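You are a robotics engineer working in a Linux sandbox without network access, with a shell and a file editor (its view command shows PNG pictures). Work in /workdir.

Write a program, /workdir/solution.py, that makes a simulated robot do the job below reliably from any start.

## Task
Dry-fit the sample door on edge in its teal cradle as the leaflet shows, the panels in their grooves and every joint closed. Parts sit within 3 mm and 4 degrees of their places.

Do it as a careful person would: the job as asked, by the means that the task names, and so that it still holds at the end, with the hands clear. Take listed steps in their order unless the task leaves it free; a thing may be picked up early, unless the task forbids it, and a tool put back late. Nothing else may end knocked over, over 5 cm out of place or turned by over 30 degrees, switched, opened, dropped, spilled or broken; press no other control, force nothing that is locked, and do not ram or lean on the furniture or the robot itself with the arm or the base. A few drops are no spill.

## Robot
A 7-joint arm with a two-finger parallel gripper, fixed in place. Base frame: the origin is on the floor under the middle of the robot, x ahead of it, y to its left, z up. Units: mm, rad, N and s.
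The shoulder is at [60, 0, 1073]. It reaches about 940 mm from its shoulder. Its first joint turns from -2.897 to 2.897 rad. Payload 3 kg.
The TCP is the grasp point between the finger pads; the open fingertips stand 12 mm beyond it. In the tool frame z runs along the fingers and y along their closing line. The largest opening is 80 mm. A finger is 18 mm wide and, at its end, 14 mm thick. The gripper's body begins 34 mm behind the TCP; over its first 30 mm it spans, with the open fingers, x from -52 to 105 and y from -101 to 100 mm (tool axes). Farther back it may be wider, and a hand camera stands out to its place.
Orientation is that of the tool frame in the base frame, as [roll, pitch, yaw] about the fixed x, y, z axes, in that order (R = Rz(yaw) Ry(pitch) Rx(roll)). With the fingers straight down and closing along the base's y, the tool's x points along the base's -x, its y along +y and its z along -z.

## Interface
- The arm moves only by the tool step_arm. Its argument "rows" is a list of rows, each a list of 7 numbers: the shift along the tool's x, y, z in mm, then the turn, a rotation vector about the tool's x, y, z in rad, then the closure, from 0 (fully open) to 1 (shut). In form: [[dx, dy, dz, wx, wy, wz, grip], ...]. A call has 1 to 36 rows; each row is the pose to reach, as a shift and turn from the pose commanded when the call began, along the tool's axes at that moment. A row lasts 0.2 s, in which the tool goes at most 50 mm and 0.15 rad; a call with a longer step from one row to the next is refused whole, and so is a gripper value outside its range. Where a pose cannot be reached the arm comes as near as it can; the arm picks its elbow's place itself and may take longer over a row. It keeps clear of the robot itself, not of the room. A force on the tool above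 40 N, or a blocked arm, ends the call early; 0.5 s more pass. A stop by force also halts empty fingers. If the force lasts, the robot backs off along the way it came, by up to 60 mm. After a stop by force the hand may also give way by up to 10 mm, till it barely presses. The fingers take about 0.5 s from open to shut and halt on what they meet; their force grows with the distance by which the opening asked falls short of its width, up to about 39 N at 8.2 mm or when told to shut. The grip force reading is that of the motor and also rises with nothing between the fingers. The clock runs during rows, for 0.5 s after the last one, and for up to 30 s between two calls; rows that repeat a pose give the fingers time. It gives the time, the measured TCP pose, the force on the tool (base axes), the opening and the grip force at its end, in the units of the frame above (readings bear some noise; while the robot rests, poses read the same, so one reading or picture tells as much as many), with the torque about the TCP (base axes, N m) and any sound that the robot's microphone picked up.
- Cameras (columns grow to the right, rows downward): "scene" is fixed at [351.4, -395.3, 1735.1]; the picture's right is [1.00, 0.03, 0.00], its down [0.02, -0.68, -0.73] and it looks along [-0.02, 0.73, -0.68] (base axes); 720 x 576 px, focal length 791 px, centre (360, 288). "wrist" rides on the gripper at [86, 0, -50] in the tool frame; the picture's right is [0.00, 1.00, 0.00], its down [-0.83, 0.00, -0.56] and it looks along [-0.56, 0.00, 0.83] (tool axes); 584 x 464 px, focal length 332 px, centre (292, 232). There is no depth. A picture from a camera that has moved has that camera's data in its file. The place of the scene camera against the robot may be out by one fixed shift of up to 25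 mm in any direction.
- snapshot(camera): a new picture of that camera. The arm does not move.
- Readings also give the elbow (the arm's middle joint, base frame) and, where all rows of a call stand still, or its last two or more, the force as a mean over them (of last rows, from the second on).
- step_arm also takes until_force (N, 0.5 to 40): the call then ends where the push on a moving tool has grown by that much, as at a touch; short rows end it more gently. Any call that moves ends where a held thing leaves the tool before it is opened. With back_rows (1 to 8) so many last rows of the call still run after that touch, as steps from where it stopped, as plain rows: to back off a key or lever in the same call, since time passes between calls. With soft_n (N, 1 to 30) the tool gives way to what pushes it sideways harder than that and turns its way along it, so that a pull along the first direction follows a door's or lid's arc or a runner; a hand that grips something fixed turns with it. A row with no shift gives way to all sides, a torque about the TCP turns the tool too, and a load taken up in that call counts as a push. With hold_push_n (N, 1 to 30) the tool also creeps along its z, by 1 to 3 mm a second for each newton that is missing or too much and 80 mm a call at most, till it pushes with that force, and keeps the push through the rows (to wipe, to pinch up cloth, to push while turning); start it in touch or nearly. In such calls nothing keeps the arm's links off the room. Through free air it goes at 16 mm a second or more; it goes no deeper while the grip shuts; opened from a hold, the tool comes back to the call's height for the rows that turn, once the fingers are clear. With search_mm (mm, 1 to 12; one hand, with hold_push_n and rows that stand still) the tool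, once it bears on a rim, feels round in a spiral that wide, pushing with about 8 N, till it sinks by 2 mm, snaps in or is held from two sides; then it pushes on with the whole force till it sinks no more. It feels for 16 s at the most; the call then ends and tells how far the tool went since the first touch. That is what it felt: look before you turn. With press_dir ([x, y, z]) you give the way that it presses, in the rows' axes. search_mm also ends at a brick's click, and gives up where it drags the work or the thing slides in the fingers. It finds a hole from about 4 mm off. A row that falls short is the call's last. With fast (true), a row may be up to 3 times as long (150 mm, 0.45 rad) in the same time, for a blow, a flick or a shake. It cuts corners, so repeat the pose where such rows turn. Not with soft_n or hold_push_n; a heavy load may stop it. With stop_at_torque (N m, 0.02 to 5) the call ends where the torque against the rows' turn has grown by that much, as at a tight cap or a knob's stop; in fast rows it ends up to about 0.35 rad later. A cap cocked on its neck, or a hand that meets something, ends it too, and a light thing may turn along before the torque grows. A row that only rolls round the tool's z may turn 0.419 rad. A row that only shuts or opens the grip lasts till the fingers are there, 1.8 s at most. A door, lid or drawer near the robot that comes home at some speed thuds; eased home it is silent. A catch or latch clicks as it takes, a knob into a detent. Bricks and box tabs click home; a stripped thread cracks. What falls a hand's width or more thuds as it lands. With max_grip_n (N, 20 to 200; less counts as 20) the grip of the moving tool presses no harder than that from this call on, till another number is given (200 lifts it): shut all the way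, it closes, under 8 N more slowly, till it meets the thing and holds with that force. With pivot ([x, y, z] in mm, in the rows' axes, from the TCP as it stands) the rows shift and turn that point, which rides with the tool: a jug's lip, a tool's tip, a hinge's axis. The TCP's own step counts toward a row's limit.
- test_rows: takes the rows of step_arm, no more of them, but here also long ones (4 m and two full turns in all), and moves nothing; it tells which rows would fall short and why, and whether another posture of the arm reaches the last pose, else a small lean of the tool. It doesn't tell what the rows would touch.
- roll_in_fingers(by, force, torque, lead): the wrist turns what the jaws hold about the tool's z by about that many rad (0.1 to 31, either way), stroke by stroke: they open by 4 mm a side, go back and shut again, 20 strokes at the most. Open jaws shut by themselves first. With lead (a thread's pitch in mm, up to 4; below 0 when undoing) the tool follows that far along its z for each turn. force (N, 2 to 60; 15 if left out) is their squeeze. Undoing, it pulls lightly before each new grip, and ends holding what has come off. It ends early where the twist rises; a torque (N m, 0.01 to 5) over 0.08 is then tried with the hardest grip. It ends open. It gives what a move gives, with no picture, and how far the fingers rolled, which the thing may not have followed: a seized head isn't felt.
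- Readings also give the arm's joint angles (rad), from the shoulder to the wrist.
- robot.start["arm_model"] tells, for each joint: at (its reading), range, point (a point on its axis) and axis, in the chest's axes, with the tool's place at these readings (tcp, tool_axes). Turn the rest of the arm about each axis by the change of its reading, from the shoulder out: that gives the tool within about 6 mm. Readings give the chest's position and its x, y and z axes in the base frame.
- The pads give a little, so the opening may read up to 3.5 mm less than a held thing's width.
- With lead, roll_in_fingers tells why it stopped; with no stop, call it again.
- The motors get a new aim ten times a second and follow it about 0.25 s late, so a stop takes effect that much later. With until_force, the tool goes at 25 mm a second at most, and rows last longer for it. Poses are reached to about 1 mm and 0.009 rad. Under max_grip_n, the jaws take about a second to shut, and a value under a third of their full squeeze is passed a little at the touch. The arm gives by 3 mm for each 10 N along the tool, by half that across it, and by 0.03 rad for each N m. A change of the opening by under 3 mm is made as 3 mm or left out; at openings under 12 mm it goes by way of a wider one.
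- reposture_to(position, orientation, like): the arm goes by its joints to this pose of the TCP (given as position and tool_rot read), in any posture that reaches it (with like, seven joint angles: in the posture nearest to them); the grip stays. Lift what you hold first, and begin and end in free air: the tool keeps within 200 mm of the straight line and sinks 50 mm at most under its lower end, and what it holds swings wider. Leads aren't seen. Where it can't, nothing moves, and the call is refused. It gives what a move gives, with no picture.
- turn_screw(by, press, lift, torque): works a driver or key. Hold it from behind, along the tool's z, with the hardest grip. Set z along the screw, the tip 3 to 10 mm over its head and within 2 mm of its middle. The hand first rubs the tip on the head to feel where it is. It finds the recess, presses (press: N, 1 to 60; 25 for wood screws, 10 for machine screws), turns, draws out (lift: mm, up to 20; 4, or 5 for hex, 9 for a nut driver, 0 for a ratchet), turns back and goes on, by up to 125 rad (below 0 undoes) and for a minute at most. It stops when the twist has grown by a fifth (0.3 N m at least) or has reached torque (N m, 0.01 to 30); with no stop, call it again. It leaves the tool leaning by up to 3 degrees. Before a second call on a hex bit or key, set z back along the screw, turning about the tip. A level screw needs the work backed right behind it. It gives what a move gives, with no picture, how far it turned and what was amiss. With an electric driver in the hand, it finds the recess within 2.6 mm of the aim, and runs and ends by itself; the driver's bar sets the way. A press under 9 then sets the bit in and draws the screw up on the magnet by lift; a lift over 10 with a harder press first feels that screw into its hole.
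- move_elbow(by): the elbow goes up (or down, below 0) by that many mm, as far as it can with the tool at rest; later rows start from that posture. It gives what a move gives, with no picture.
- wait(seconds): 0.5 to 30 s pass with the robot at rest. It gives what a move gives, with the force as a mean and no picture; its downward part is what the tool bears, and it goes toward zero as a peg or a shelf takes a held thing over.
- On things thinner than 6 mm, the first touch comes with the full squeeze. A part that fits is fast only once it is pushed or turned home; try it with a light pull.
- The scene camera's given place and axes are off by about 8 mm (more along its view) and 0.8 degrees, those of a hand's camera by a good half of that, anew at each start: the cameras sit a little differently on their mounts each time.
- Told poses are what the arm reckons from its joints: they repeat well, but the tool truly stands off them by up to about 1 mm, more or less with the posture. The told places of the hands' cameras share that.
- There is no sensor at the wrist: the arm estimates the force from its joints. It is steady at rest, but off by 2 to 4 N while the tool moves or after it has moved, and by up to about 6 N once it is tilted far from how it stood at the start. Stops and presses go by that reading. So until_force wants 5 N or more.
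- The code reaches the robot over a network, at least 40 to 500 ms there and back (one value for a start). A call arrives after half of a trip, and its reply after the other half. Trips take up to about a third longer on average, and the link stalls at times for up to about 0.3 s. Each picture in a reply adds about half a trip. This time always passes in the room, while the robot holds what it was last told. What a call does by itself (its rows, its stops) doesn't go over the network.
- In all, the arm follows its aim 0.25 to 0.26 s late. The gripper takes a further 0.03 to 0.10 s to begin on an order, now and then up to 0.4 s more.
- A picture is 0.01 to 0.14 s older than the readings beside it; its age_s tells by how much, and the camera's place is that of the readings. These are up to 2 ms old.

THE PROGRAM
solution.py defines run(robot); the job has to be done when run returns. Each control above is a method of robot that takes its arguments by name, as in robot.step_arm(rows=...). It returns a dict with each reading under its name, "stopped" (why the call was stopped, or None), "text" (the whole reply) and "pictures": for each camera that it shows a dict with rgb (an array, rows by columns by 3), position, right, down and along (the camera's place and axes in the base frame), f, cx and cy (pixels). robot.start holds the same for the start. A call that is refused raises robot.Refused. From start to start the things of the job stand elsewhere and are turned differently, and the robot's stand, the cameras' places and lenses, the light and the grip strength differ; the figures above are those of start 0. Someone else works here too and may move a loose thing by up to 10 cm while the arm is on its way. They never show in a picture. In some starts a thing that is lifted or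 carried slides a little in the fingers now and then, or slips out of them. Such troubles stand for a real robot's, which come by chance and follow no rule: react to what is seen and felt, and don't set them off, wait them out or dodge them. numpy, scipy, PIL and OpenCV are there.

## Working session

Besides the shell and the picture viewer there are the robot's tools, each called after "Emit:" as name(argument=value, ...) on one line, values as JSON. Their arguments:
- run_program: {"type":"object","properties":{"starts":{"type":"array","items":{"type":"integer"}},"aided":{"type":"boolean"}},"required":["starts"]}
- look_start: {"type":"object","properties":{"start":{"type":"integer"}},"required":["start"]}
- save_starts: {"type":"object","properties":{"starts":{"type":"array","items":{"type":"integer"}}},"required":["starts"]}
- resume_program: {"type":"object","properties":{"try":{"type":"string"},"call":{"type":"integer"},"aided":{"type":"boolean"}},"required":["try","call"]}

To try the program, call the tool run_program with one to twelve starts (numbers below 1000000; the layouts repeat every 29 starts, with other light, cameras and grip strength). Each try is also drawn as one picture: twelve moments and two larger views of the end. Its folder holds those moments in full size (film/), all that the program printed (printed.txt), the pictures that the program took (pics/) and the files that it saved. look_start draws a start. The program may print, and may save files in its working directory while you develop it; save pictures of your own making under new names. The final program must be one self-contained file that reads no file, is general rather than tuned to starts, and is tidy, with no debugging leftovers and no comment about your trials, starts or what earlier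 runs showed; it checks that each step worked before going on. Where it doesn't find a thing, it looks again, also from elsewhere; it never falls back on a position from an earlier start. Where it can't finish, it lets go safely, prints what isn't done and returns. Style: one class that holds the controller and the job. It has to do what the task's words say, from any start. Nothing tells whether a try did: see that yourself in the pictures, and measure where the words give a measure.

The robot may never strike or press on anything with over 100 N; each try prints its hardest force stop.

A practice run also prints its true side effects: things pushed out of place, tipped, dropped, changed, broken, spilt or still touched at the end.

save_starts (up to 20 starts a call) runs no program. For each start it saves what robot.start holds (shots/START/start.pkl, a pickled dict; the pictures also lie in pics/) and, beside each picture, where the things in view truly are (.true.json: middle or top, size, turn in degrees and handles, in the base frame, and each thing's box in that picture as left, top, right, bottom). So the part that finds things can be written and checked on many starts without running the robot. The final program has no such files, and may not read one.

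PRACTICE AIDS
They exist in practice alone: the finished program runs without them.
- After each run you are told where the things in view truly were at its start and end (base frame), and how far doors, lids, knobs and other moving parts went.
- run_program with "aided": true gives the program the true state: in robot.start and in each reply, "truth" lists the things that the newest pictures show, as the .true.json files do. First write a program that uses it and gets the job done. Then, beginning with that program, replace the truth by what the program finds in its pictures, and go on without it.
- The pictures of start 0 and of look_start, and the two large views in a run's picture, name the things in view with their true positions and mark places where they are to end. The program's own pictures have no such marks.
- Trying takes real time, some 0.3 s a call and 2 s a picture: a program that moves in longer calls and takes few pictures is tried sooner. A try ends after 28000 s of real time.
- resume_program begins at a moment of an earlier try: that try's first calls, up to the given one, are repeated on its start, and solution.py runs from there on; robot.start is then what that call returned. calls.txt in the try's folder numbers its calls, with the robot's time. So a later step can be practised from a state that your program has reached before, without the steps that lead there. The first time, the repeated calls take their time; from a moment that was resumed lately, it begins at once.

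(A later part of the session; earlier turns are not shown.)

```bash
cd /workdir/dev && ls -la && wc -l p*.py tail.py && cat build.sh && cat p1_geom.py p2_arm.py
```

```text
total 260
drwxr-xr-x 3 agent agent  4096 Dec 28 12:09 .
drwxr-xr-x 8 agent agent  4096 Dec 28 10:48 ..
-rw-r--r-- 1 agent agent  2009 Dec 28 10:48 base.py
-rwxr-xr-x 1 agent agent   365 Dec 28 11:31 build.sh
drwxr-xr-x 2 agent agent  4096 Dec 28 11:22 cache
-rw-r--r-- 1 agent agent   243 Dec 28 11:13 cache.py
-rw-r--r-- 1 agent agent  1910 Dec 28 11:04 collect.py
-rw-r--r-- 1 agent agent   327 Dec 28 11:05 data.py
-rw-r--r-- 1 agent agent  1150 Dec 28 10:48 ex1.py
-rw-r--r-- 1 agent agent   911 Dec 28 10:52 ex2.py
-rw-r--r-- 1 agent agent  1784 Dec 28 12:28 k1.txt
-rw-r--r-- 1 agent agent  1299 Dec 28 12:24 k2.txt
-rw-r--r-- 1 agent agent  2840 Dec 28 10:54 kin.py
-rw-r--r-- 1 agent agent  1963 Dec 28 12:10 kinsim.py
-rw-r--r-- 1 agent agent  1813 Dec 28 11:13 lib.py
-rw-r--r-- 1 agent agent  5378 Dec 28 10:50 meas.py
-rw-r--r-- 1 agent agent  5522 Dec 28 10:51 meas2.py
-rw-r--r-- 1 agent agent   629 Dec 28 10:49 mont.py
-rw-r--r-- 1 agent agent 19680 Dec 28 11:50 old_p6.txt
-rw-r--r-- 1 agent agent  1200 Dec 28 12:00 ov.py
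-rw-r--r-- 1 agent agent  6658 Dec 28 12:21 p1_geom.py
-rw-r--r-- 1 agent agent  6295 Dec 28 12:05 p2_arm.py
-rw-r--r-- 1 agent agent  9560 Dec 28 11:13 p3_vis.py
-rw-r--r-- 1 agent agent  8604 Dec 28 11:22 p4_find.py
-rw-r--r-- 1 agent agent  3875 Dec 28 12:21 p5_grasp.py
-rw-r--r-- 1 agent agent 30433 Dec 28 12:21 p6_job.py
-rw-r--r-- 1 agent agent  2608 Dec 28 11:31 replay.py
-rw-r--r-- 1 agent agent   774 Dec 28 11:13 t1.py
-rw-r--r-- 1 agent agent   516 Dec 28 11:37 t10.py
-rw-r--r-- 1 agent agent   249 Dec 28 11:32 t11.py
-rw-r--r-- 1 agent agent   957 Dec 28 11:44 t12.py
-rw-r--r-- 1 agent agent   570 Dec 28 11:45 t13.py
-rw-r--r-- 1 agent agent   418 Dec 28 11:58 t14.py
-rw-r--r-- 1 agent agent   260 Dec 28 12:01 t15.py
-rw-r--r-- 1 agent agent   962 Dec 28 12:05 t16.py
-rw-r--r-- 1 agent agent   904 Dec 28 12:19 t17.py
-rw-r--r-- 1 agent agent  1214 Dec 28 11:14 t2.py
-rw-r--r-- 1 agent agent  2063 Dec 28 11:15 t3.py
-rw-r--r-- 1 agent agent   803 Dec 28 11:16 t4.py
-rw-r--r-- 1 agent agent   956 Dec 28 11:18 t5.py
-rw-r--r-- 1 agent agent  1208 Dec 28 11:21 t6.py
-rw-r--r-- 1 agent agent  1235 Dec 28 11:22 t7.py
-rw-r--r-- 1 agent agent  1863 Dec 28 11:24 t8.py
-rw-r--r-- 1 agent agent  1157 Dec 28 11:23 t9.py
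-rw-r--r-- 1 agent agent  1890 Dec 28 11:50 tail.py
-rw-r--r-- 1 agent agent  1207 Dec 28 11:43 tr.py
  161 p1_geom.py
  120 p2_arm.py
  179 p3_vis.py
  153 p4_find.py
   70 p5_grasp.py
  595 p6_job.py
   43 tail.py
 1321 total
#!/bin/bash
cd /workdir/dev; python - <<'P'
import glob,ast,zlib,base64
s=''.join(open(f).read() for f in sorted(glob.glob('p[0-9]_*.py')))+open('tail.py').read()
ast.parse(s)
open('../solution.py','w').write(s+f"import zlib,base64\n_SRC=zlib.decompress(base64.b64decode({base64.b64encode(zlib.compress(s.encode()))!r})).decode()\n")
print(s.count('\n'),'lines')
P
"""Dry-fits the sample door in its cradle, in the order of the leaflet.

Poses are 4x4 matrices in mm. The kit frame has its origin on the board under the middle of the
cradle, x along the door (to the right, seen from the robot), y away from the robot and z up.
The frames of the parts lie as the kit frame does when the part stands in the door.
"""
from itertools import islice, product
from types import SimpleNamespace

import cv2
import numpy as np
from scipy.sparse.csgraph import dijkstra
from scipy.spatial import ConvexHull
from scipy.spatial.transform import Rotation


# ---------------------------------------------------------------- poses

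def shift(x=0.0, y=0.0, z=0.0):
    pose = np.eye(4)
    pose[:3, 3] = x, y, z
    return pose


def turn(x=0.0, y=0.0, z=0.0):
    """Rotation by a rotation vector given in degrees."""
    pose = np.eye(4)
    pose[:3, :3] = cv2.Rodrigues(np.radians([x, y, z], dtype=float))[0]
    return pose


def from_twist(twist):
    return shift(*twist[:3]) @ turn(*np.degrees(twist[3:]))


def to_twist(pose):
    return np.r_[pose[:3, 3], Rotation.from_matrix(pose[:3, :3]).as_rotvec()]


def inv(pose):
    return np.linalg.inv(pose)


def apply(pose, points):
    return np.asarray(points, float) @ pose[:3, :3].T + pose[:3, 3]


def apart(a, b):
    """Distance in mm and angle in degrees between two poses."""
    twist = to_twist(inv(a) @ b)
    return np.linalg.norm(twist[:3]), np.degrees(np.linalg.norm(twist[3:]))


# ---------------------------------------------------------------- shapes

def prism(outline, low, high, axis):
    """Corners and edges of an outline drawn out along an axis."""
    n = len(outline)
    corners = np.array([np.insert(np.array(p, float), axis, t) for t in (low, high) for p in outline])
    pairs = [(k + i, k + (i + 1) % n) for k in (0, n) for i in range(n)] + [(i, i + n) for i in range(n)]
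    return corners, corners[np.array(pairs)]


def block(x0, x1, y0, y1, z0, z1):
    return prism([(y0, z0), (y1, z0), (y1, z1), (y0, z1)], x0, x1, 0)


def loft(levels):
    """Corners and sharp edges of a solid through rectangles given as (half width, half thickness, z)."""
    rings = np.array([[(x, y, z), (-x, y, z), (-x, -y, z), (x, -y, z)] for x, y, z in levels], float)
    pairs = (rings[[0, -1]], np.roll(rings[[0, -1]], 1, 1)), (rings[:-1], rings[1:])
    return rings.reshape(-1, 3), np.concatenate([np.stack(pair, 2).reshape(-1, 2, 3) for pair in pairs])


def make_shape(prisms, spacing=3.0):
    """Points along the edges for fitting, hull planes for hiding and boxes for keeping clear."""
    points, directions, numbers = [], [], []
    for number, (a, b) in enumerate(np.concatenate([edges for _, edges in prisms])):
        length = np.linalg.norm(b - a)
        n = int(min(length / spacing, 12 + length / (3 * spacing)))
        points += [a + (b - a) * (i + 0.5) / n for i in range(n)]
        directions += [(b - a) / length] * n
        numbers += [number] * n
    bounds = np.array([(corners.min(0), corners.max(0)) for corners, _ in prisms])
    return SimpleNamespace(
        points=np.array(points), directions=np.array(directions), numbers=np.array(numbers),
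        corners=[corners for corners, _ in prisms],
        hulls=[np.unique(ConvexHull(corners).equations.round(5), axis=0) for corners, _ in prisms],
        box_poses=np.array([shift(*middle) for middle in bounds.mean(1)]),
        box_halves=(bounds[:, 1] - bounds[:, 0]) / 2)


def grooved_outline(low_groove, high_groove):
    """Section (width, thickness) of a stile or rail."""
    plain = [(22.5, -9.5), (22.5, 9.5)]
    grooved = [(22.5, -9.5), (22.5, -4.45), (12.5, -3.3), (12.5, 3.3), (22.5, 4.45), (22.5, 9.5)]
    return (grooved if high_groove else plain) + [(-w, -t) for w, t in (grooved if low_groove else plain)]


def rail_shape(two_grooves):
    tenons = [prism([(-3.2, end * 55), (3.2, end * 55), (1.9, end * 64), (-1.9, end * 64)],
                    -12.5 if two_grooves else -22.5, 12.5, 0) for end in (-1, 1)]
    return make_shape([prism(grooved_outline(two_grooves, True), -55, 55, 2)] + tenons)


def slot(x, y, half_length, height):
    return [block(x - half_length, x + half_length, y + side * 3.3, y + side * 18, 0, height) for side in (-1, 1)]


def kit_shape():
    prisms = [block(-440, 440, -160, 160, -12, 0), block(-185, 185, -45, 45, 0, CRADLE_FLOOR)]
    for end in (-1, 1):
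        prisms.append(prism([(end * 160.6, CRADLE_FLOOR), (end * 178, CRADLE_FLOOR), (end * 178, 90),
                             (end * 166.6, 90), (end * 160.6, 69)], -16, 16, 1))
        for side in (-1, 1):
            prisms.append(prism([(side * 10.2, CRADLE_FLOOR), (side * 24, CRADLE_FLOOR), (side * 24, 34),
                                 (side * 13, 34)], end * 95, end * 160, 0))
    for x, y in RAIL_HOLDERS:
        prisms += slot(x, y, 29.6, HOLDER_HEIGHT)
    for x, y in PANEL_STANDS:
        prisms += slot(x, y, 49.3, 33)
    return make_shape(prisms)


def finger_shape(gap):
    outlines = ([(0, 11), (14, 11), (14, -6), (0, -6)], [(8, -6), (15, -3), (26, -22), (26, -36), (18, -36), (18, -22)])
    return make_shape([prism([(side * (gap / 2 + y), z) for y, z in outline], -9.5, 9.5, 0)
                       for side in (-1, 1) for outline in outlines])


def pad_shape():
    """The straight edges that the hand camera sees of the open fingers' dark pads."""
    right = np.array([[(8.65, 42, 9.5), (8.65, 48, 9.5)], [(8.65, 49.4, -4.6), (8.65, 49.4, 7.5)],
                      [(-8.65, 42, -5.65), (-8.65, 47.5, -5.65)], [(-7, 48.45, -5.65), (7, 48.45, -5.65)]])
    edges = np.concatenate([right, right * [1, -1, 1]])
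    shape = make_shape([(edges.reshape(-1, 3), edges)], 0.6)
    shape.hulls = []
    return shape


CRADLE_FLOOR = 10.0
HOLDER_HEIGHT = 11.0
RAIL_HOLDERS = [(-270, -60), (-360, -60), (-270, 50)]
PANEL_STANDS = [(310, -60), (310, 50)]
SHAPES = {
    "kit": kit_shape(),
    "pads": pad_shape(),
    "table": make_shape([block(-900, 900, -300, 700, -60, -12)]),
    "leaflet": make_shape([block(-210, 210, 0, 1, 0, 305)]),
    "bottom stile": make_shape([prism([(t, w) for w, t in grooved_outline(False, True)], -160, 160, 0)]),
    "top stile": make_shape([prism([(t, w) for w, t in grooved_outline(True, False)], -160, 160, 0)]),
    "end rail": rail_shape(False),
    "mid rail": rail_shape(True),
    "rail": make_shape([block(-22.5, 22.5, -9.5, 9.5, -55, 55), block(-12.5, 12.5, -2.5, 2.5, -64, 64)]),
    "panel": make_shape([loft([(52.2, 1.8, -64.5), (55.2, 3, -61.5), (55.2, 3, 61.5), (52.2, 1.8, 64.5)])], 1.0),
}


def body(kind, pose, sigma=None):
    return SimpleNamespace(kind=kind, pose=pose, sigma=sigma)


# ---------------------------------------------------------------- kinematics

LEAST_ROOM = 0.1


def arm_model(start):
    model = start["arm_model"]
    chest = shift(*start["chest position"])
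    chest[:3, :3] = np.array(start["chest axes"]).T
    tool = shift(*model["tcp"])
    tool[:3, :3] = Rotation.from_matrix(np.array(model["tool_axes"]).T).as_matrix()
    axes = np.array(model["axis"]) @ chest[:3, :3].T
    axes /= np.linalg.norm(axes, axis=1, keepdims=True)
    low, high = np.array(model["range"]).T
    return SimpleNamespace(at=np.array(model["at"]), low=low, high=high, points=apply(chest, model["point"]),
                           axes=axes, cross=np.array([np.cross(np.eye(3), a) for a in axes]), tool=chest @ tool)


def forward(arm, joints):
    """Tool poses, joint points and joint axes for rows of joint angles."""
    chain = np.tile(np.eye(4), (len(joints), 1, 1))
    points, axes = [], []
    for j, cross in enumerate(arm.cross):
        points.append(chain[:, :3, :3] @ arm.points[j] + chain[:, :3, 3])
        axes.append(chain[:, :3, :3] @ arm.axes[j])
        angle = (joints[:, j] - arm.at[j])[:, None, None]
        chain[:, :3, :3] = chain[:, :3, :3] @ (np.eye(3) + np.sin(angle) * cross + (1 - np.cos(angle)) * cross @ cross)
        chain[:, :3, 3] = points[-1] - chain[:, :3, :3] @ arm.points[j]
    return chain @ arm.tool, np.stack(points, 1), np.stack(axes, 1)


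def solve_joints(arm, poses, joints, steps=40, relax=0.3):
    """Damped least squares that also eases away from the joint limits; gives joints and which ones arrived."""
    for step in range(steps):
        tool, points, axes = forward(arm, joints)
        spin = Rotation.from_matrix(poses[..., :3, :3] @ tool[:, :3, :3].transpose(0, 2, 1)).as_rotvec()
        error = np.c_[(poses[..., :3, 3] - tool[:, :3, 3]) / 300, spin][..., None]
        jac_t = np.concatenate([np.cross(axes, tool[:, None, :3, 3] - points) / 300, axes], 2)
        jac = jac_t.transpose(0, 2, 1)
        ease = np.exp((arm.low - joints) / 0.25) - np.exp((joints - arm.high) / 0.25)
        ease[:, 2] -= 0.15 * joints[:, 2]
        ease[:, 4] -= 0.03 * joints[:, 4]
        ease = ease[..., None] * relax * (step < steps - 8)
        change = (jac_t @ np.linalg.solve(jac @ jac_t + 1e-3 * np.eye(6), error - jac @ ease) + ease)[..., 0]
        change /= np.maximum(1, np.abs(change).max(1, keepdims=True) / 0.4)
        joints = np.clip(joints + change, arm.low, arm.high)
    return joints, np.linalg.norm(error[..., 0], axis=1) < 0.002


def joint_room(arm, joints):
    """The least distance to a joint limit or to the stretched elbow, in rad."""
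    return np.minimum(np.minimum(joints - arm.low, arm.high - joints).min(-1), joints[..., 3] - 0.45)


def postures(arm, pose, near):
    """Elbow-up joint angles that reach the pose, the roomiest and closest to `near` first."""
    reach = pose[:3, 3] - arm.points[0]
    heading = np.arctan2(reach[1], reach[0])
    seeds = [near] + [[heading - 0.8 * swing, 0.5, swing, 1.8, twist, 0.8 - abs(twist) / 4, roll]
                      for swing, twist, roll in product((-1.0, 0.0, 1.0), (0.0, 2.2, -2.2), (-2.6, -0.8, 1.0))]
    joints, arrived = solve_joints(arm, pose, np.array(seeds))
    room = joint_room(arm, joints)
    heights = forward(arm, joints)[1][:, :, 2]
    elbow_up = (heights[:, 3] > (heights[:, 1] + heights[:, 5]) / 2 + 20) & (np.abs(joints[:, 2]) < 1.6)
    cost = 0.06 * np.abs(joints - near).sum(1) - 3 * np.minimum(room, 0.5) + 0.1 * np.abs(joints[:, 4])
    return [joints[i] for i in np.argsort(cost) if arrived[i] and elbow_up[i] and room[i] > LEAST_ROOM]



# ---------------------------------------------------------------- keeping clear

def boxes(bounds):
    """Poses and half sizes of boxes given as (x0, x1, y0, y1, z0, z1)."""
    bounds = np.array(bounds, float).reshape(-1, 3, 2)
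    return np.array([shift(*middle) for middle in bounds.mean(2)]), np.ptp(bounds, axis=2) / 2


def boxes_of(bodies):
    return (np.concatenate([b.pose @ SHAPES[b.kind].box_poses for b in bodies]),
            np.concatenate([SHAPES[b.kind].box_halves for b in bodies]))


def finger_boxes(gap):
    steps = [(0, 14, -6, 11.5), (4, 21, -14, -6), (8, 26, -36, -14)]
    return boxes([(-9, 9, side * (gap / 2 + y0), side * (gap / 2 + y1), z0, z1)
                  for side in (-1, 1) for y0, y1, z0, z1 in steps])


def hand_boxes():
    poses, halves = boxes([(-21, 21, -101, 101, -50, -34), (-26, 26, -101, 101, -70, -50),
                           (-31, 31, -102, 102, -108, -70), (-52, -28, -17, 17, -84, -44),
                           (30, 90, -13, 13, -105, -70), (-65, 65, -65, 65, -230, -108)])
    return np.concatenate([poses, [shift(91, 0, -66) @ turn(y=-34)]]), np.concatenate([halves, [[14, 14, 14]]])


def clearance(poses, moving, fixed):
    """For each pose of a set of moving boxes, their least gap to the fixed boxes (below 0: overlap)."""
    (own, a), (others, b) = moving, fixed
    relative = inv(others) @ (np.reshape(poses, (-1, 1, 4, 4)) @ own)[:, :, None]
    rot, t = relative[..., :3, :3], relative[..., :3, 3:]
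    size, a, b = np.abs(rot), a[:, None, None, :], b[:, :, None]
    faces = np.maximum(np.abs(t[..., 0]) - b[..., 0] - (size * a).sum(-1),
                       np.abs((rot * t).sum(-2)) - a[..., 0, :] - (size * b).sum(-2))
    one, two = [1, 2, 0], [2, 0, 1]
    edges = (np.abs(t[..., two, :] * rot[..., one, :] - t[..., one, :] * rot[..., two, :])
             - b[..., one, :] * size[..., two, :] - b[..., two, :] * size[..., one, :]
             - a[..., one] * size[..., two] - a[..., two] * size[..., one]) / np.sqrt(np.maximum(1 - rot ** 2, 1e-4))
    return np.maximum(faces.max(-1), np.where(size < 0.999, edges, -np.inf).max((-1, -2))).min((1, 2))


def gap_between(bodies, others):
    return clearance(np.eye(4), boxes_of(bodies), boxes_of(others))[0]


def link_clearance(points, fixed):
    """The same for the forearm and the wrist, given the joint points of each posture."""
    balls = np.stack([points[:, 3], (points[:, 3] + points[:, 5]) / 2, points[:, 5], points[:, 6]], 1)
    local = np.einsum("mij,nkj->nkmi", inv(fixed[0])[:, :3], np.dstack([balls, np.ones(balls.shape[:2])]))
    return np.linalg.norm(np.maximum(np.abs(local) - fixed[1], 0), axis=-1).min((1, 2)) - 70
```

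```bash
cd /workdir/dev && cat p3_vis.py p4_find.py
```

```text
# ---------------------------------------------------------------- pictures

FIXED = [1e-3] * 6
ARM_SIGMA = [0.7, 0.7, 0.7, 0.1, 0.1, 0.1]
MOUNT_SIGMA = [8, 8, 8, 0.45, 0.45, 0.45]
KIT = body("kit", np.eye(4), FIXED)


def make_view(picture, frame, tool=None, gap=80.0, mount=np.eye(4)):
    """A picture with its camera, in the given frame; with the tool's pose, the fingers count as hiding things."""
    told = shift(*picture["position"])
    axes = np.array([picture["right"], picture["down"], picture["along"]]).T
    told[:3, :3] = Rotation.from_matrix(axes).as_matrix()
    told = inv(frame) @ told
    return SimpleNamespace(
        image=cv2.GaussianBlur(picture["rgb"].astype(np.float32), (0, 0), 0.6), focal=picture["f"],
        centre=np.array([picture["cx"], picture["cy"]]) - 0.5, told=told, error=np.eye(4), mount=mount,
        camera=told @ mount, tool=tool, fingers=None if tool is None else finger_shape(gap), tints=None)


def true_tool(view):
    return view.told @ view.error @ inv(view.told) @ view.tool


def project(view, points):
    local = apply(inv(view.camera), points)
    return local[..., :2] / np.maximum(local[..., 2:], 1.0) * view.focal + view.centre


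def in_frame(view, pixels, border=3):
    return ((pixels > border) & (pixels < 2 * view.centre - border)).all(-1)


def sample(image, pixels):
    return cv2.remap(image, pixels.astype(np.float32), None, cv2.INTER_LINEAR, borderMode=cv2.BORDER_REPLICATE)


def hidden(view, points, bodies):
    """Which of the points lie behind a body or a finger."""
    covered = np.zeros(len(points), bool)
    solids = [(SHAPES[b.kind], b.pose, 0.2) for b in bodies]
    if view.fingers:
        solids.append((view.fingers, true_tool(view), -1.5))
    for shape, pose, shrink in solids:
        eye = apply(inv(pose), view.camera[:3, 3])
        rays = (points - view.camera[:3, 3]) @ pose[:3, :3]
        for planes in shape.hulls:
            slope = planes[:, :3] @ rays.T + 1e-9
            crossing = -(planes[:, :3] @ eye + planes[:, 3] + shrink)[:, None] / slope
            enter = np.where(slope < 0, crossing, 0).max(0)
            covered |= np.maximum(enter, 0) < np.where(slope > 0, crossing, 1).min(0).clip(None, 1)
    return covered


def find_edges(view, thing, bodies, reach):
    """For each visible edge point of a body, the offset in pixels to the likeliest edge in the picture."""
    shape = SHAPES[thing.kind]
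    points = apply(thing.pose, shape.points)
    pixels = project(view, points)
    keep = np.flatnonzero(in_frame(view, pixels, reach + 2))
    if thing.kind != "pads":
        keep = keep[~hidden(view, points[keep], bodies)]
    if len(keep) < 5:
        return None
    points, pixels, numbers = points[keep], pixels[keep], shape.numbers[keep]
    along = project(view, points + shape.directions[keep] @ thing.pose[:3, :3].T) - pixels
    normals = along[:, ::-1] * [1, -1] / (np.linalg.norm(along, axis=1, keepdims=True) + 1e-9)
    steps = np.arange(-reach - 1.5, reach + 1.51, 0.5)
    colours = sample(view.image, pixels[:, None] + steps[:, None] * normals[:, None])
    slopes = (colours[:, 2:] - colours[:, :-2]) / (colours[:, 2:] + colours[:, :-2] + 80).mean(2, keepdims=True)
    same = (numbers[1:] == numbers[:-1])[:, None, None]
    pooled = slopes.copy()
    pooled[1:] += np.where(same, slopes[:-1], slopes[1:])
    pooled[:-1] += np.where(same, slopes[1:], slopes[:-1])
    contrast = np.linalg.norm(pooled - 0.5 * pooled.mean(2, keepdims=True), axis=2)
    left, middle, right = contrast[:, :-2], contrast[:, 1:-1], contrast[:, 2:]
    offsets = steps[2:-2] + 0.25 * (left - right) / np.minimum(left - 2 * middle + right, -1e-9)
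    strength = np.where((middle > left) & (middle >= right), middle ** 2 / (middle ** 2 + 0.05 ** 2), 0)
    best = (strength * np.exp(-0.5 * (steps[2:-2] / (0.8 * reach + 0.5)) ** 2)).argmax(1)
    rows = np.arange(len(best))
    return SimpleNamespace(points=points, normals=normals, offsets=np.clip(offsets[rows, best], -reach - 1, reach + 1),
                           strength=strength[rows, best], spacing=np.linalg.norm(along, axis=1))


def fit(views, things, others, reaches, settle=False, mounting=False):
    """Moves the things until their edges lie on those of the pictures.

    Each thing carries `sigma`, how far it may shift (mm) and turn (degrees) along its own axes.
    With `settle` each view's `error` (of the told arm pose) is fitted too, with `mounting` their common `mount`.
    """
    sigma = np.array([t.sigma for t in things] + [ARM_SIGMA if settle else FIXED] * len(views)
                     + [MOUNT_SIGMA if mounting else FIXED], float)
    sigma[:, 3:] = np.radians(sigma[:, 3:])
    prior = 1 / sigma.ravel() ** 2
    anchors = [inv(t.pose) for t in things]
    for reach in reaches:
        rows, matches = [], []
        for k, view in enumerate(views):
            for i, thing in enumerate(things + ([body("pads", true_tool(view))] if mounting else [])):
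                found = find_edges(view, thing, things + others, reach)
                if found is None:
                    continue
                local = apply(inv(view.camera), found.points)
                pull = np.c_[found.normals, -(found.normals * local[:, :2]).sum(1) / local[:, 2]]
                pull *= view.focal / local[:, 2:]
                jac = np.zeros((len(pull), len(sigma), 6))
                jac[:, -1] = -np.c_[pull, np.cross(local, pull)]
                if i < len(things):
                    pull = pull @ view.camera[:3, :3].T @ thing.pose[:3, :3]
                    jac[:, i] = np.c_[pull, np.cross(apply(inv(thing.pose), found.points), pull)]
                    jac[:, len(things) + k] = jac[:, -1]
                rows.append(jac.reshape(len(pull), -1))
                matches.append((found.offsets, found.strength))
        if not rows:
            return
        jac, (offsets, strength) = np.concatenate(rows), np.hstack(matches)
        drift = np.concatenate([to_twist(a @ t.pose) for a, t in zip(anchors, things)]
                               + [to_twist(v.error) * settle for v in views] + [to_twist(views[0].mount) * mounting])
        step = np.zeros(len(prior))
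        for scale in np.array([0.6, 0.4, 0.3, 0.25]) * reach:
            weights = 0.1 * strength / (1 + ((offsets - jac @ step) / scale) ** 2) / min(scale, 0.6) ** 2
            step = np.linalg.solve(jac.T * weights @ jac + np.diag(prior), jac.T @ (weights * offsets) - prior * drift)
        changes = [from_twist(twist) for twist in step.reshape(-1, 6)]
        for thing, change in zip(things, changes):
            thing.pose = thing.pose @ change
        for view, change in zip(views, changes[len(things):]):
            if settle or mounting:
                view.error, view.mount = view.error @ change, view.mount @ changes[-1]
                view.camera = view.told @ view.error @ view.mount


def edge_support(views, thing, others, slack=1.0):
    """The share of a body's visible edge points that the pictures confirm, and their number."""
    found = [find_edges(view, thing, [thing] + others, 2.5 * slack) for view in views]
    hits = [f.strength * np.exp(-0.5 * (f.offsets / slack) ** 2) for f in found if f is not None]
    return (np.concatenate(hits).mean(), sum(map(len, hits))) if hits else (0.0, 0)


def plan_view(view, image, plane, xs, ys):
    """The image as seen square on to a plane, and where it is valid."""
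    pixels = project(view, apply(plane, np.stack(np.broadcast_arrays(xs, ys[:, None], 0.0), -1)))
    return sample(image, pixels), in_frame(view, pixels)


def find_cradle(view, shoulder, height):
    """Score and rough kit pose of the teal bar that best matches the cradle's base."""
    red, green, blue = np.log(view.image + 8).transpose(2, 0, 1)
    tint = (green + blue) / 2 - red
    tint -= np.clip(np.percentile(tint, 75), -0.1, 0.1)
    teal = np.clip((tint - 0.12) / 0.15, 0, 1) * np.clip((0.25 - np.abs(green - blue)) / 0.1, 0, 1)
    xs, ys = np.arange(-700, 701, 5.0), np.arange(250, 951, 5.0)
    best = (-1.0, None)
    for angle in range(-180, 0, 3):
        plane = shift(shoulder[0], shoulder[1], height) @ turn(z=angle)
        seen, valid = plan_view(view, teal.astype(np.float32), plane @ shift(z=CRADLE_FLOOR), xs, ys)
        inner, outer = (cv2.boxFilter(seen * valid, -1, size, normalize=False) for size in ((73, 17), (93, 37)))
        score = inner / (73 * 17) - 1.5 * (outer - inner) / (93 * 37 - 73 * 17)
        row, column = np.unravel_index(score.argmax(), score.shape)
        if score[row, column] > best[0]:
            best = (score[row, column], plane @ shift(xs[column], ys[row]))
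    return best


def mount_from_pads(views):
    """A first guess of the hand camera's mounting error, from where the open fingers' pads show."""
    grey = np.log(np.mean([view.image.mean(2) for view in views], 0) + 20)
    points = SHAPES["pads"].points[::2]
    inward = np.sign(points[:, 1:2]) * [0, 44.5, 0] + [5, 0, -3] - points
    inward *= 1.3 / np.linalg.norm(inward, axis=1, keepdims=True)
    shifts = np.array(list(product(np.arange(-18, 18.1), np.arange(-18, 18.1), np.arange(-24, 24.1, 2))))
    view = views[0]
    levels = []
    for side in (points - inward, points + inward):
        local = apply(inv(view.told) @ view.tool, side)[:, None] - shifts
        pixels = local[..., :2] / local[..., 2:] * view.focal + view.centre
        levels.append(np.hstack([sample(grey, part) for part in np.array_split(pixels, 2, 1)]))
    return shift(*shifts[np.tanh(2 * (levels[0] - levels[1])).mean(0).argmax()])


# ---------------------------------------------------------------- finding parts

def tints(view):
    """Per pixel how much it looks like wood and like a pale tenon, judged against the grey board."""
    if view.tints is None:
        shades = np.log(view.image + 4)
        spots = np.array(list(product(range(-430, 431, 10), range(-150, 151, 10), [0])))
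        spots = spots[in_frame(view, project(view, spots))]
        spots = spots[~hidden(view, spots, [KIT])]
        if len(spots) > 20:
            colours = sample(shades, project(view, spots)[None])[0]
            warmth = colours[:, 0] - colours[:, 2]
            shades = shades - np.median(colours[warmth <= np.percentile(warmth, 40)], 0)
        red, green, blue = shades.transpose(2, 0, 1)
        wood = np.clip((red - blue - 0.12) / 0.15, 0, 1) * np.clip((red - green - 0.03) / 0.08, 0, 1)
        view.tints = np.dstack([wood, 2 * green - red - blue]).astype(np.float32)
    return view.tints


def plan_maps(views, height, xs, ys):
    """Edge direction (two layers) and woodiness at one height, averaged over the views."""
    total, count = np.zeros((len(ys), len(xs), 3), np.float32), np.full((len(ys), len(xs), 1), 0.3, np.float32)
    for view in views:
        clear = np.ones(view.image.shape[:2], np.float32)
        for corners in view.fingers.corners:
            outline = project(view, apply(true_tool(view), corners)).astype(np.int32)
            cv2.fillConvexPoly(clear, cv2.convexHull(outline), 0)
        layers = np.dstack([np.log(view.image + 30), tints(view)[..., 0], cv2.erode(clear, np.ones((15, 15)))])
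        seen, valid = plan_view(view, layers, shift(z=height), xs, ys)
        colour = seen[..., :3] - 0.5 * seen[..., :3].mean(2, keepdims=True)
        gx, gy = (cv2.Sobel(colour, -1, *order) / 4 for order in ((1, 0), (0, 1)))
        energy = (gx * gx + gy * gy).sum(2) + 0.04 ** 2
        weight = (valid * seen[..., 4])[..., None]
        total += weight * np.dstack([(gy * gy - gx * gx).sum(2) / energy, -2 * (gx * gy).sum(2) / energy, seen[..., 3]])
        count += weight
    return cv2.GaussianBlur(total / count, (0, 0), 0.8)


def find_rectangles(views, length, width, height, most):
    """Poses (x along the length) of the best wooden rectangles of that size that face up at that height."""
    pixel = 2.0
    xs, ys = np.arange(-600, 541, pixel), np.arange(-280, 301, pixel)
    maps = plan_maps(views, height, xs, ys)
    best, angles = np.full(maps.shape[:2], -1.0), np.zeros(maps.shape[:2])
    side = int(np.hypot(length, width) / pixel / 2) + 3
    u, v = np.meshgrid(*[np.arange(-side, side + 1) * pixel] * 2)
    for angle in np.radians(np.arange(0, 180, 450 / length)):
        along, across = np.abs(u * np.cos(angle) + v * np.sin(angle)), np.abs(v * np.cos(angle) - u * np.sin(angle))
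        sides = np.maximum(0, 2 - np.abs(across - width / 2)) * (along < length / 2)
        ends = np.maximum(0, 2 - np.abs(along - length / 2)) * (across < width / 2)
        inside = (along < length / 2 - 3) & (across < width / 2 - 3)
        edges = maps[..., 0] * np.cos(2 * angle) + maps[..., 1] * np.sin(2 * angle)
        score = (cv2.filter2D(edges, -1, 0.7 * sides / sides.sum() - 0.3 * ends / ends.sum())
                 + cv2.filter2D(maps[..., 2], -1, inside / inside.sum()) - 1)
        angles[score > best] = np.degrees(angle)
        best = np.maximum(best, score)
    peaks = np.argwhere((best == cv2.dilate(best, np.ones((9, 9)))) & (best > 0.03))
    peaks = peaks[np.argsort(-best[tuple(peaks.T)])[:most]]
    return [shift(xs[column], ys[row], height) @ turn(z=angles[row, column]) for row, column in peaks]


def best_fit(views, kind, guesses, others, sigma, reaches=(6, 4, 3, 2, 1.5)):
    """The best supported of the fits from several first guesses, as a body with its `support`."""
    things = [body(kind, guess, sigma) for guess in guesses]
    for thing in things:
        fit(views, [thing], others, reaches)
        share, count = edge_support(views, thing, others)
        thing.support = share * min(1.0, count / (25 * len(views)))
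    return max(things, key=lambda thing: thing.support)


def shade(view, thing, others, xs, ys, zs):
    """Mean log colour over a grid of points on a body, or None where most of them can't be seen."""
    points = apply(thing.pose, list(product(xs, ys, zs)))
    pixels = project(view, points)
    seen = in_frame(view, pixels) & ~hidden(view, points, [thing] + others)
    return np.log(sample(view.image, pixels[seen][None])[0] + 10).mean(0) if seen.mean() > 0.5 else None


def groove_signs(views, rail, others):
    """For both sides of a rail, how much its tenons' corners differ from their middles: they are cut away at a groove."""
    signs = {-1: [], 1: []}
    for view, side, end in product(views, (-1, 1), (-1, 1)):
        eye = apply(inv(rail.pose), view.camera[:3, 3])
        if abs(eye[1]) > 0.5 * np.linalg.norm(eye):
            corner, middle = (shade(view, rail, others, side * np.array(xs), [2.9 * np.sign(eye[1])],
                                    end * np.array([58, 59.5, 61])) for xs in ((16, 18, 20), (3, 6, 9)))
            if corner is not None and middle is not None:
                signs[side].append(np.linalg.norm(corner - middle - 0.7 * (corner - middle).mean()))
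    return [np.median(signs[side]) if signs[side] else 0.1 for side in (-1, 1)]


def name_rails(views, rails, known):
    """Tells the mid rail from the end rails and turns each end rail's frame towards its groove."""
    signs = [groove_signs(views, rail, known + [r for r in rails if r is not rail]) for rail in rails]
    both = [min(pair) for pair in signs]
    mid_known = any(b.kind == "mid rail" for b in known)
    ends_known = sum(b.kind == "end rail" for b in known)
    for rail, (left, right), sign in zip(rails, signs, both):
        is_mid = not mid_known and sign == max(both) and (sign > 0.12 or len(rails) + ends_known == 3)
        rail.kind = "mid rail" if is_mid else "end rail"
        if left > right:
            rail.pose = rail.pose @ turn(z=180)


def name_stile(views, stile, others):
    """A stile on edge is the bottom one if its groove shows as a dark line on top."""
    stile.kind = "top stile"
    pairs = [[shade(view, stile, others, range(-140, 141, 20), ys, [22.6]) for ys in ((-7, 7), (-1, 1))] for view in views]
    steps = [np.abs(lips - groove).mean() for lips, groove in pairs if lips is not None and groove is not None]
    if steps and np.mean(steps) > 0.1:
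        stile.kind = "bottom stile"


def find_leaflet(views, others):
    guesses = [shift(x, y, -11) @ turn(z=yaw) @ turn(x=-30) for x in range(-48, 49, 16) for y in (164, 182) for yaw in (-2, 3)]
    return best_fit(views, "leaflet", guesses, others, [10, 8, 3, 0.2, 2, 3])


def find_parts(views, known):
    """The loose parts that the views show, besides the known bodies."""
    found = []

    def collect(kind, wanted, candidates, sigma):
        wanted -= sum(kind.split()[-1] in b.kind for b in known + found)
        for guesses in candidates() if wanted > 0 else []:
            thing = best_fit(views, kind, guesses, known + found, sigma)
            if wanted > 0 and thing.support > 0.45 and gap_between([thing], [KIT]) > -6 \
                    and gap_between([thing], known + found) > -12:
                found.append(thing)
                wanted -= 1

    def stiles_on_edge():
        return [[top @ shift(0, dy, dz - 22.5) for dy in (0, -6, 6) for dz in (0, -12)]
                for top in find_rectangles(views, 320, 19, 45, 4) + find_rectangles(views, 320, 19, 33, 3)]

    def rails_lying():
        poses = [(0, 0, 0), (12, 0, 0), (-6, 0, 0), (0, 10, 0), (0, -10, 0), (-2, 0, 15), (-2, 0, -15)]
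        return [[top @ shift(z=dz - 9.5) @ turn(z=90) @ turn(x=90) @ turn(x=pitch, z=roll) for dz, pitch, roll in poses]
                for top in find_rectangles(views, 110, 45, 19, 8)]

    def in_slots(slots, height):
        return lambda: [[shift(x + dx, y, height) for dx in (0, -8, 8)] for x, y in slots]

    collect("panel", 2, in_slots(PANEL_STANDS, 64.5), [6, 1, 1, 2, 1, 1])
    collect("top stile", 2, stiles_on_edge, [8, 6, 6, 4, 2, 2])
    for stile in [thing for thing in found if "stile" in thing.kind]:
        name_stile(views, stile, known + [thing for thing in found if thing is not stile])
    collect("rail", 3, rails_lying, [8, 8, 8, 6, 6, 8])
    collect("rail", 3, in_slots(RAIL_HOLDERS, HOLDER_HEIGHT + 55), [6, 1, 1, 2, 2, 2])
    name_rails(views, [thing for thing in found if thing.kind == "rail"], known + [t for t in found if t.kind != "rail"])
    return found
```

```bash
cd /workdir/dev && cat p5_grasp.py
```

```text
# ---------------------------------------------------------------- grasps

HAND = hand_boxes()
TOP = {"bottom stile": 22.5, "top stile": 22.5, "end rail": 55.0, "mid rail": 55.0, "panel": 64.5}
HALF_TURNS = [np.eye(4), turn(x=180), turn(y=180), turn(z=180)]


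def option(cost, pose, settled, width, opening, flip=None):
    """A way to hold a part: the tool's pose in the part's frame as it comes, and once the pads have squared the part."""
    return SimpleNamespace(cost=cost, pose=pose, settled=settled, width=width, opening=opening, flip=flip)


def top_grasps(part):
    """Grasps from above across the thickness of a part that stands on edge."""
    width = 6.0 if part.kind == "panel" else 19.0
    choices = ((0, -30, 30), (9, 6), (0, -3, 3, -5.5, 5.5, -8, 8)) if "stile" in part.kind else ((0,), (14,), (0,))
    options = []
    for x, depth, roll, heading, tilt in product(*choices, (0, 180), (0, -12, 12, -24, 24)):
        poses = (shift(x, 0, TOP[part.kind] - depth) @ turn(z=heading) @ turn(x=r) @ turn(y=tilt) @ turn(x=180)
                 for r in (roll, 0))
        options.append(option(abs(x) / 15 + abs(roll) / 4 + abs(tilt) / 8 + (depth < 8), *poses, width, width + 22))
    return options


def flat_grasps(part, places, leans, rolls):
    """Grasps across the width of a lying rail; `lean` is the fingers' angle to its length, 90 being square."""
    options = []
    for flip in (flip for flip in HALF_TURNS if (part.pose @ flip)[2, 1] < 0):
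        for (i, place), (j, lean), roll, lift in product(enumerate(places), enumerate(leans), rolls, (4, 6.5, 9)):
            poses = [flip @ shift(0, -lift, place) @ turn(z=r) @ turn(x=lean) @ turn(z=-90) @ turn(x=180) for r in (roll, 0)]
            options += [option(0.5 * i + 0.5 * j + abs(roll) / 4 + k + (lift - 4) / 3, *poses, 45.0, opening, flip)
                        for k, opening in enumerate((72, 60, 53)) if opening > 50 + abs(roll) / 3]
    return options


def moving_grasps(part):
    """All grasps by which a stile or a lying rail can be moved elsewhere."""
    if "stile" in part.kind:
        return top_grasps(part)
    return flat_grasps(part, (0, 15, -15, 30, -30, 40, -40, 48, -48), (90, 75, 105, 60, 120, 50), (0, -6, 6, -12, 12))


def easy_grasps(rail):
    """A few grasps of a lying rail that leave the fingers plenty of room."""
    return [grasp for grasp in flat_grasps(rail, (0, 35, -35), (90, 60, 120), (0,)) if grasp.opening > 70]


def fingertip_presses(part):
    """Ways to put both fingertips on the upper face of a lying part; wide apart they steer it best."""
    half = 3.0 if part.kind == "panel" else 9.5
    spreads = [(56, 0, 0)] + [(22, place, 0) for place in (-25, 25)] + list(product([12], (0, -30, 30), (-45, 45, 90)))
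    options = []
    for flip in (flip for flip in HALF_TURNS if (part.pose @ flip)[2, 1] < 0):
        for (opening, place, yaw), lean in product(spreads, (0, 20, -20, 35, -35, 48, -48)):
            pose = (flip @ shift(0, -half, place) @ turn(y=yaw) @ turn(z=lean) @ turn(x=-90)
                    @ shift(-9 * np.sign(lean), 0, -11.5))
            options.append(option(abs(lean) / 30 - opening / 15 + abs(place) / 30, pose, pose, 0.0, opening))
    return sorted(options, key=lambda press: press.cost)


def hand_is_clear(poses, opening, obstacles, margin=1.0):
    """For each tool pose, whether fingers and hand keep clear of the obstacles."""
    poses = np.reshape(poses, (-1, 4, 4))
    near = np.linalg.norm(obstacles[0][:, :3, 3] - poses[:, :3, 3].mean(0), axis=1) - np.linalg.norm(obstacles[1], axis=1)
    near = near < 250 + np.linalg.norm(np.ptp(poses[:, :3, 3], axis=0))
    obstacles = obstacles[0][near], obstacles[1][near]
    if not near.any():
        return np.ones(len(poses), bool)
    return (clearance(poses, finger_boxes(opening), obstacles) > margin) & (clearance(poses, HAND, obstacles) > margin + 3)
```

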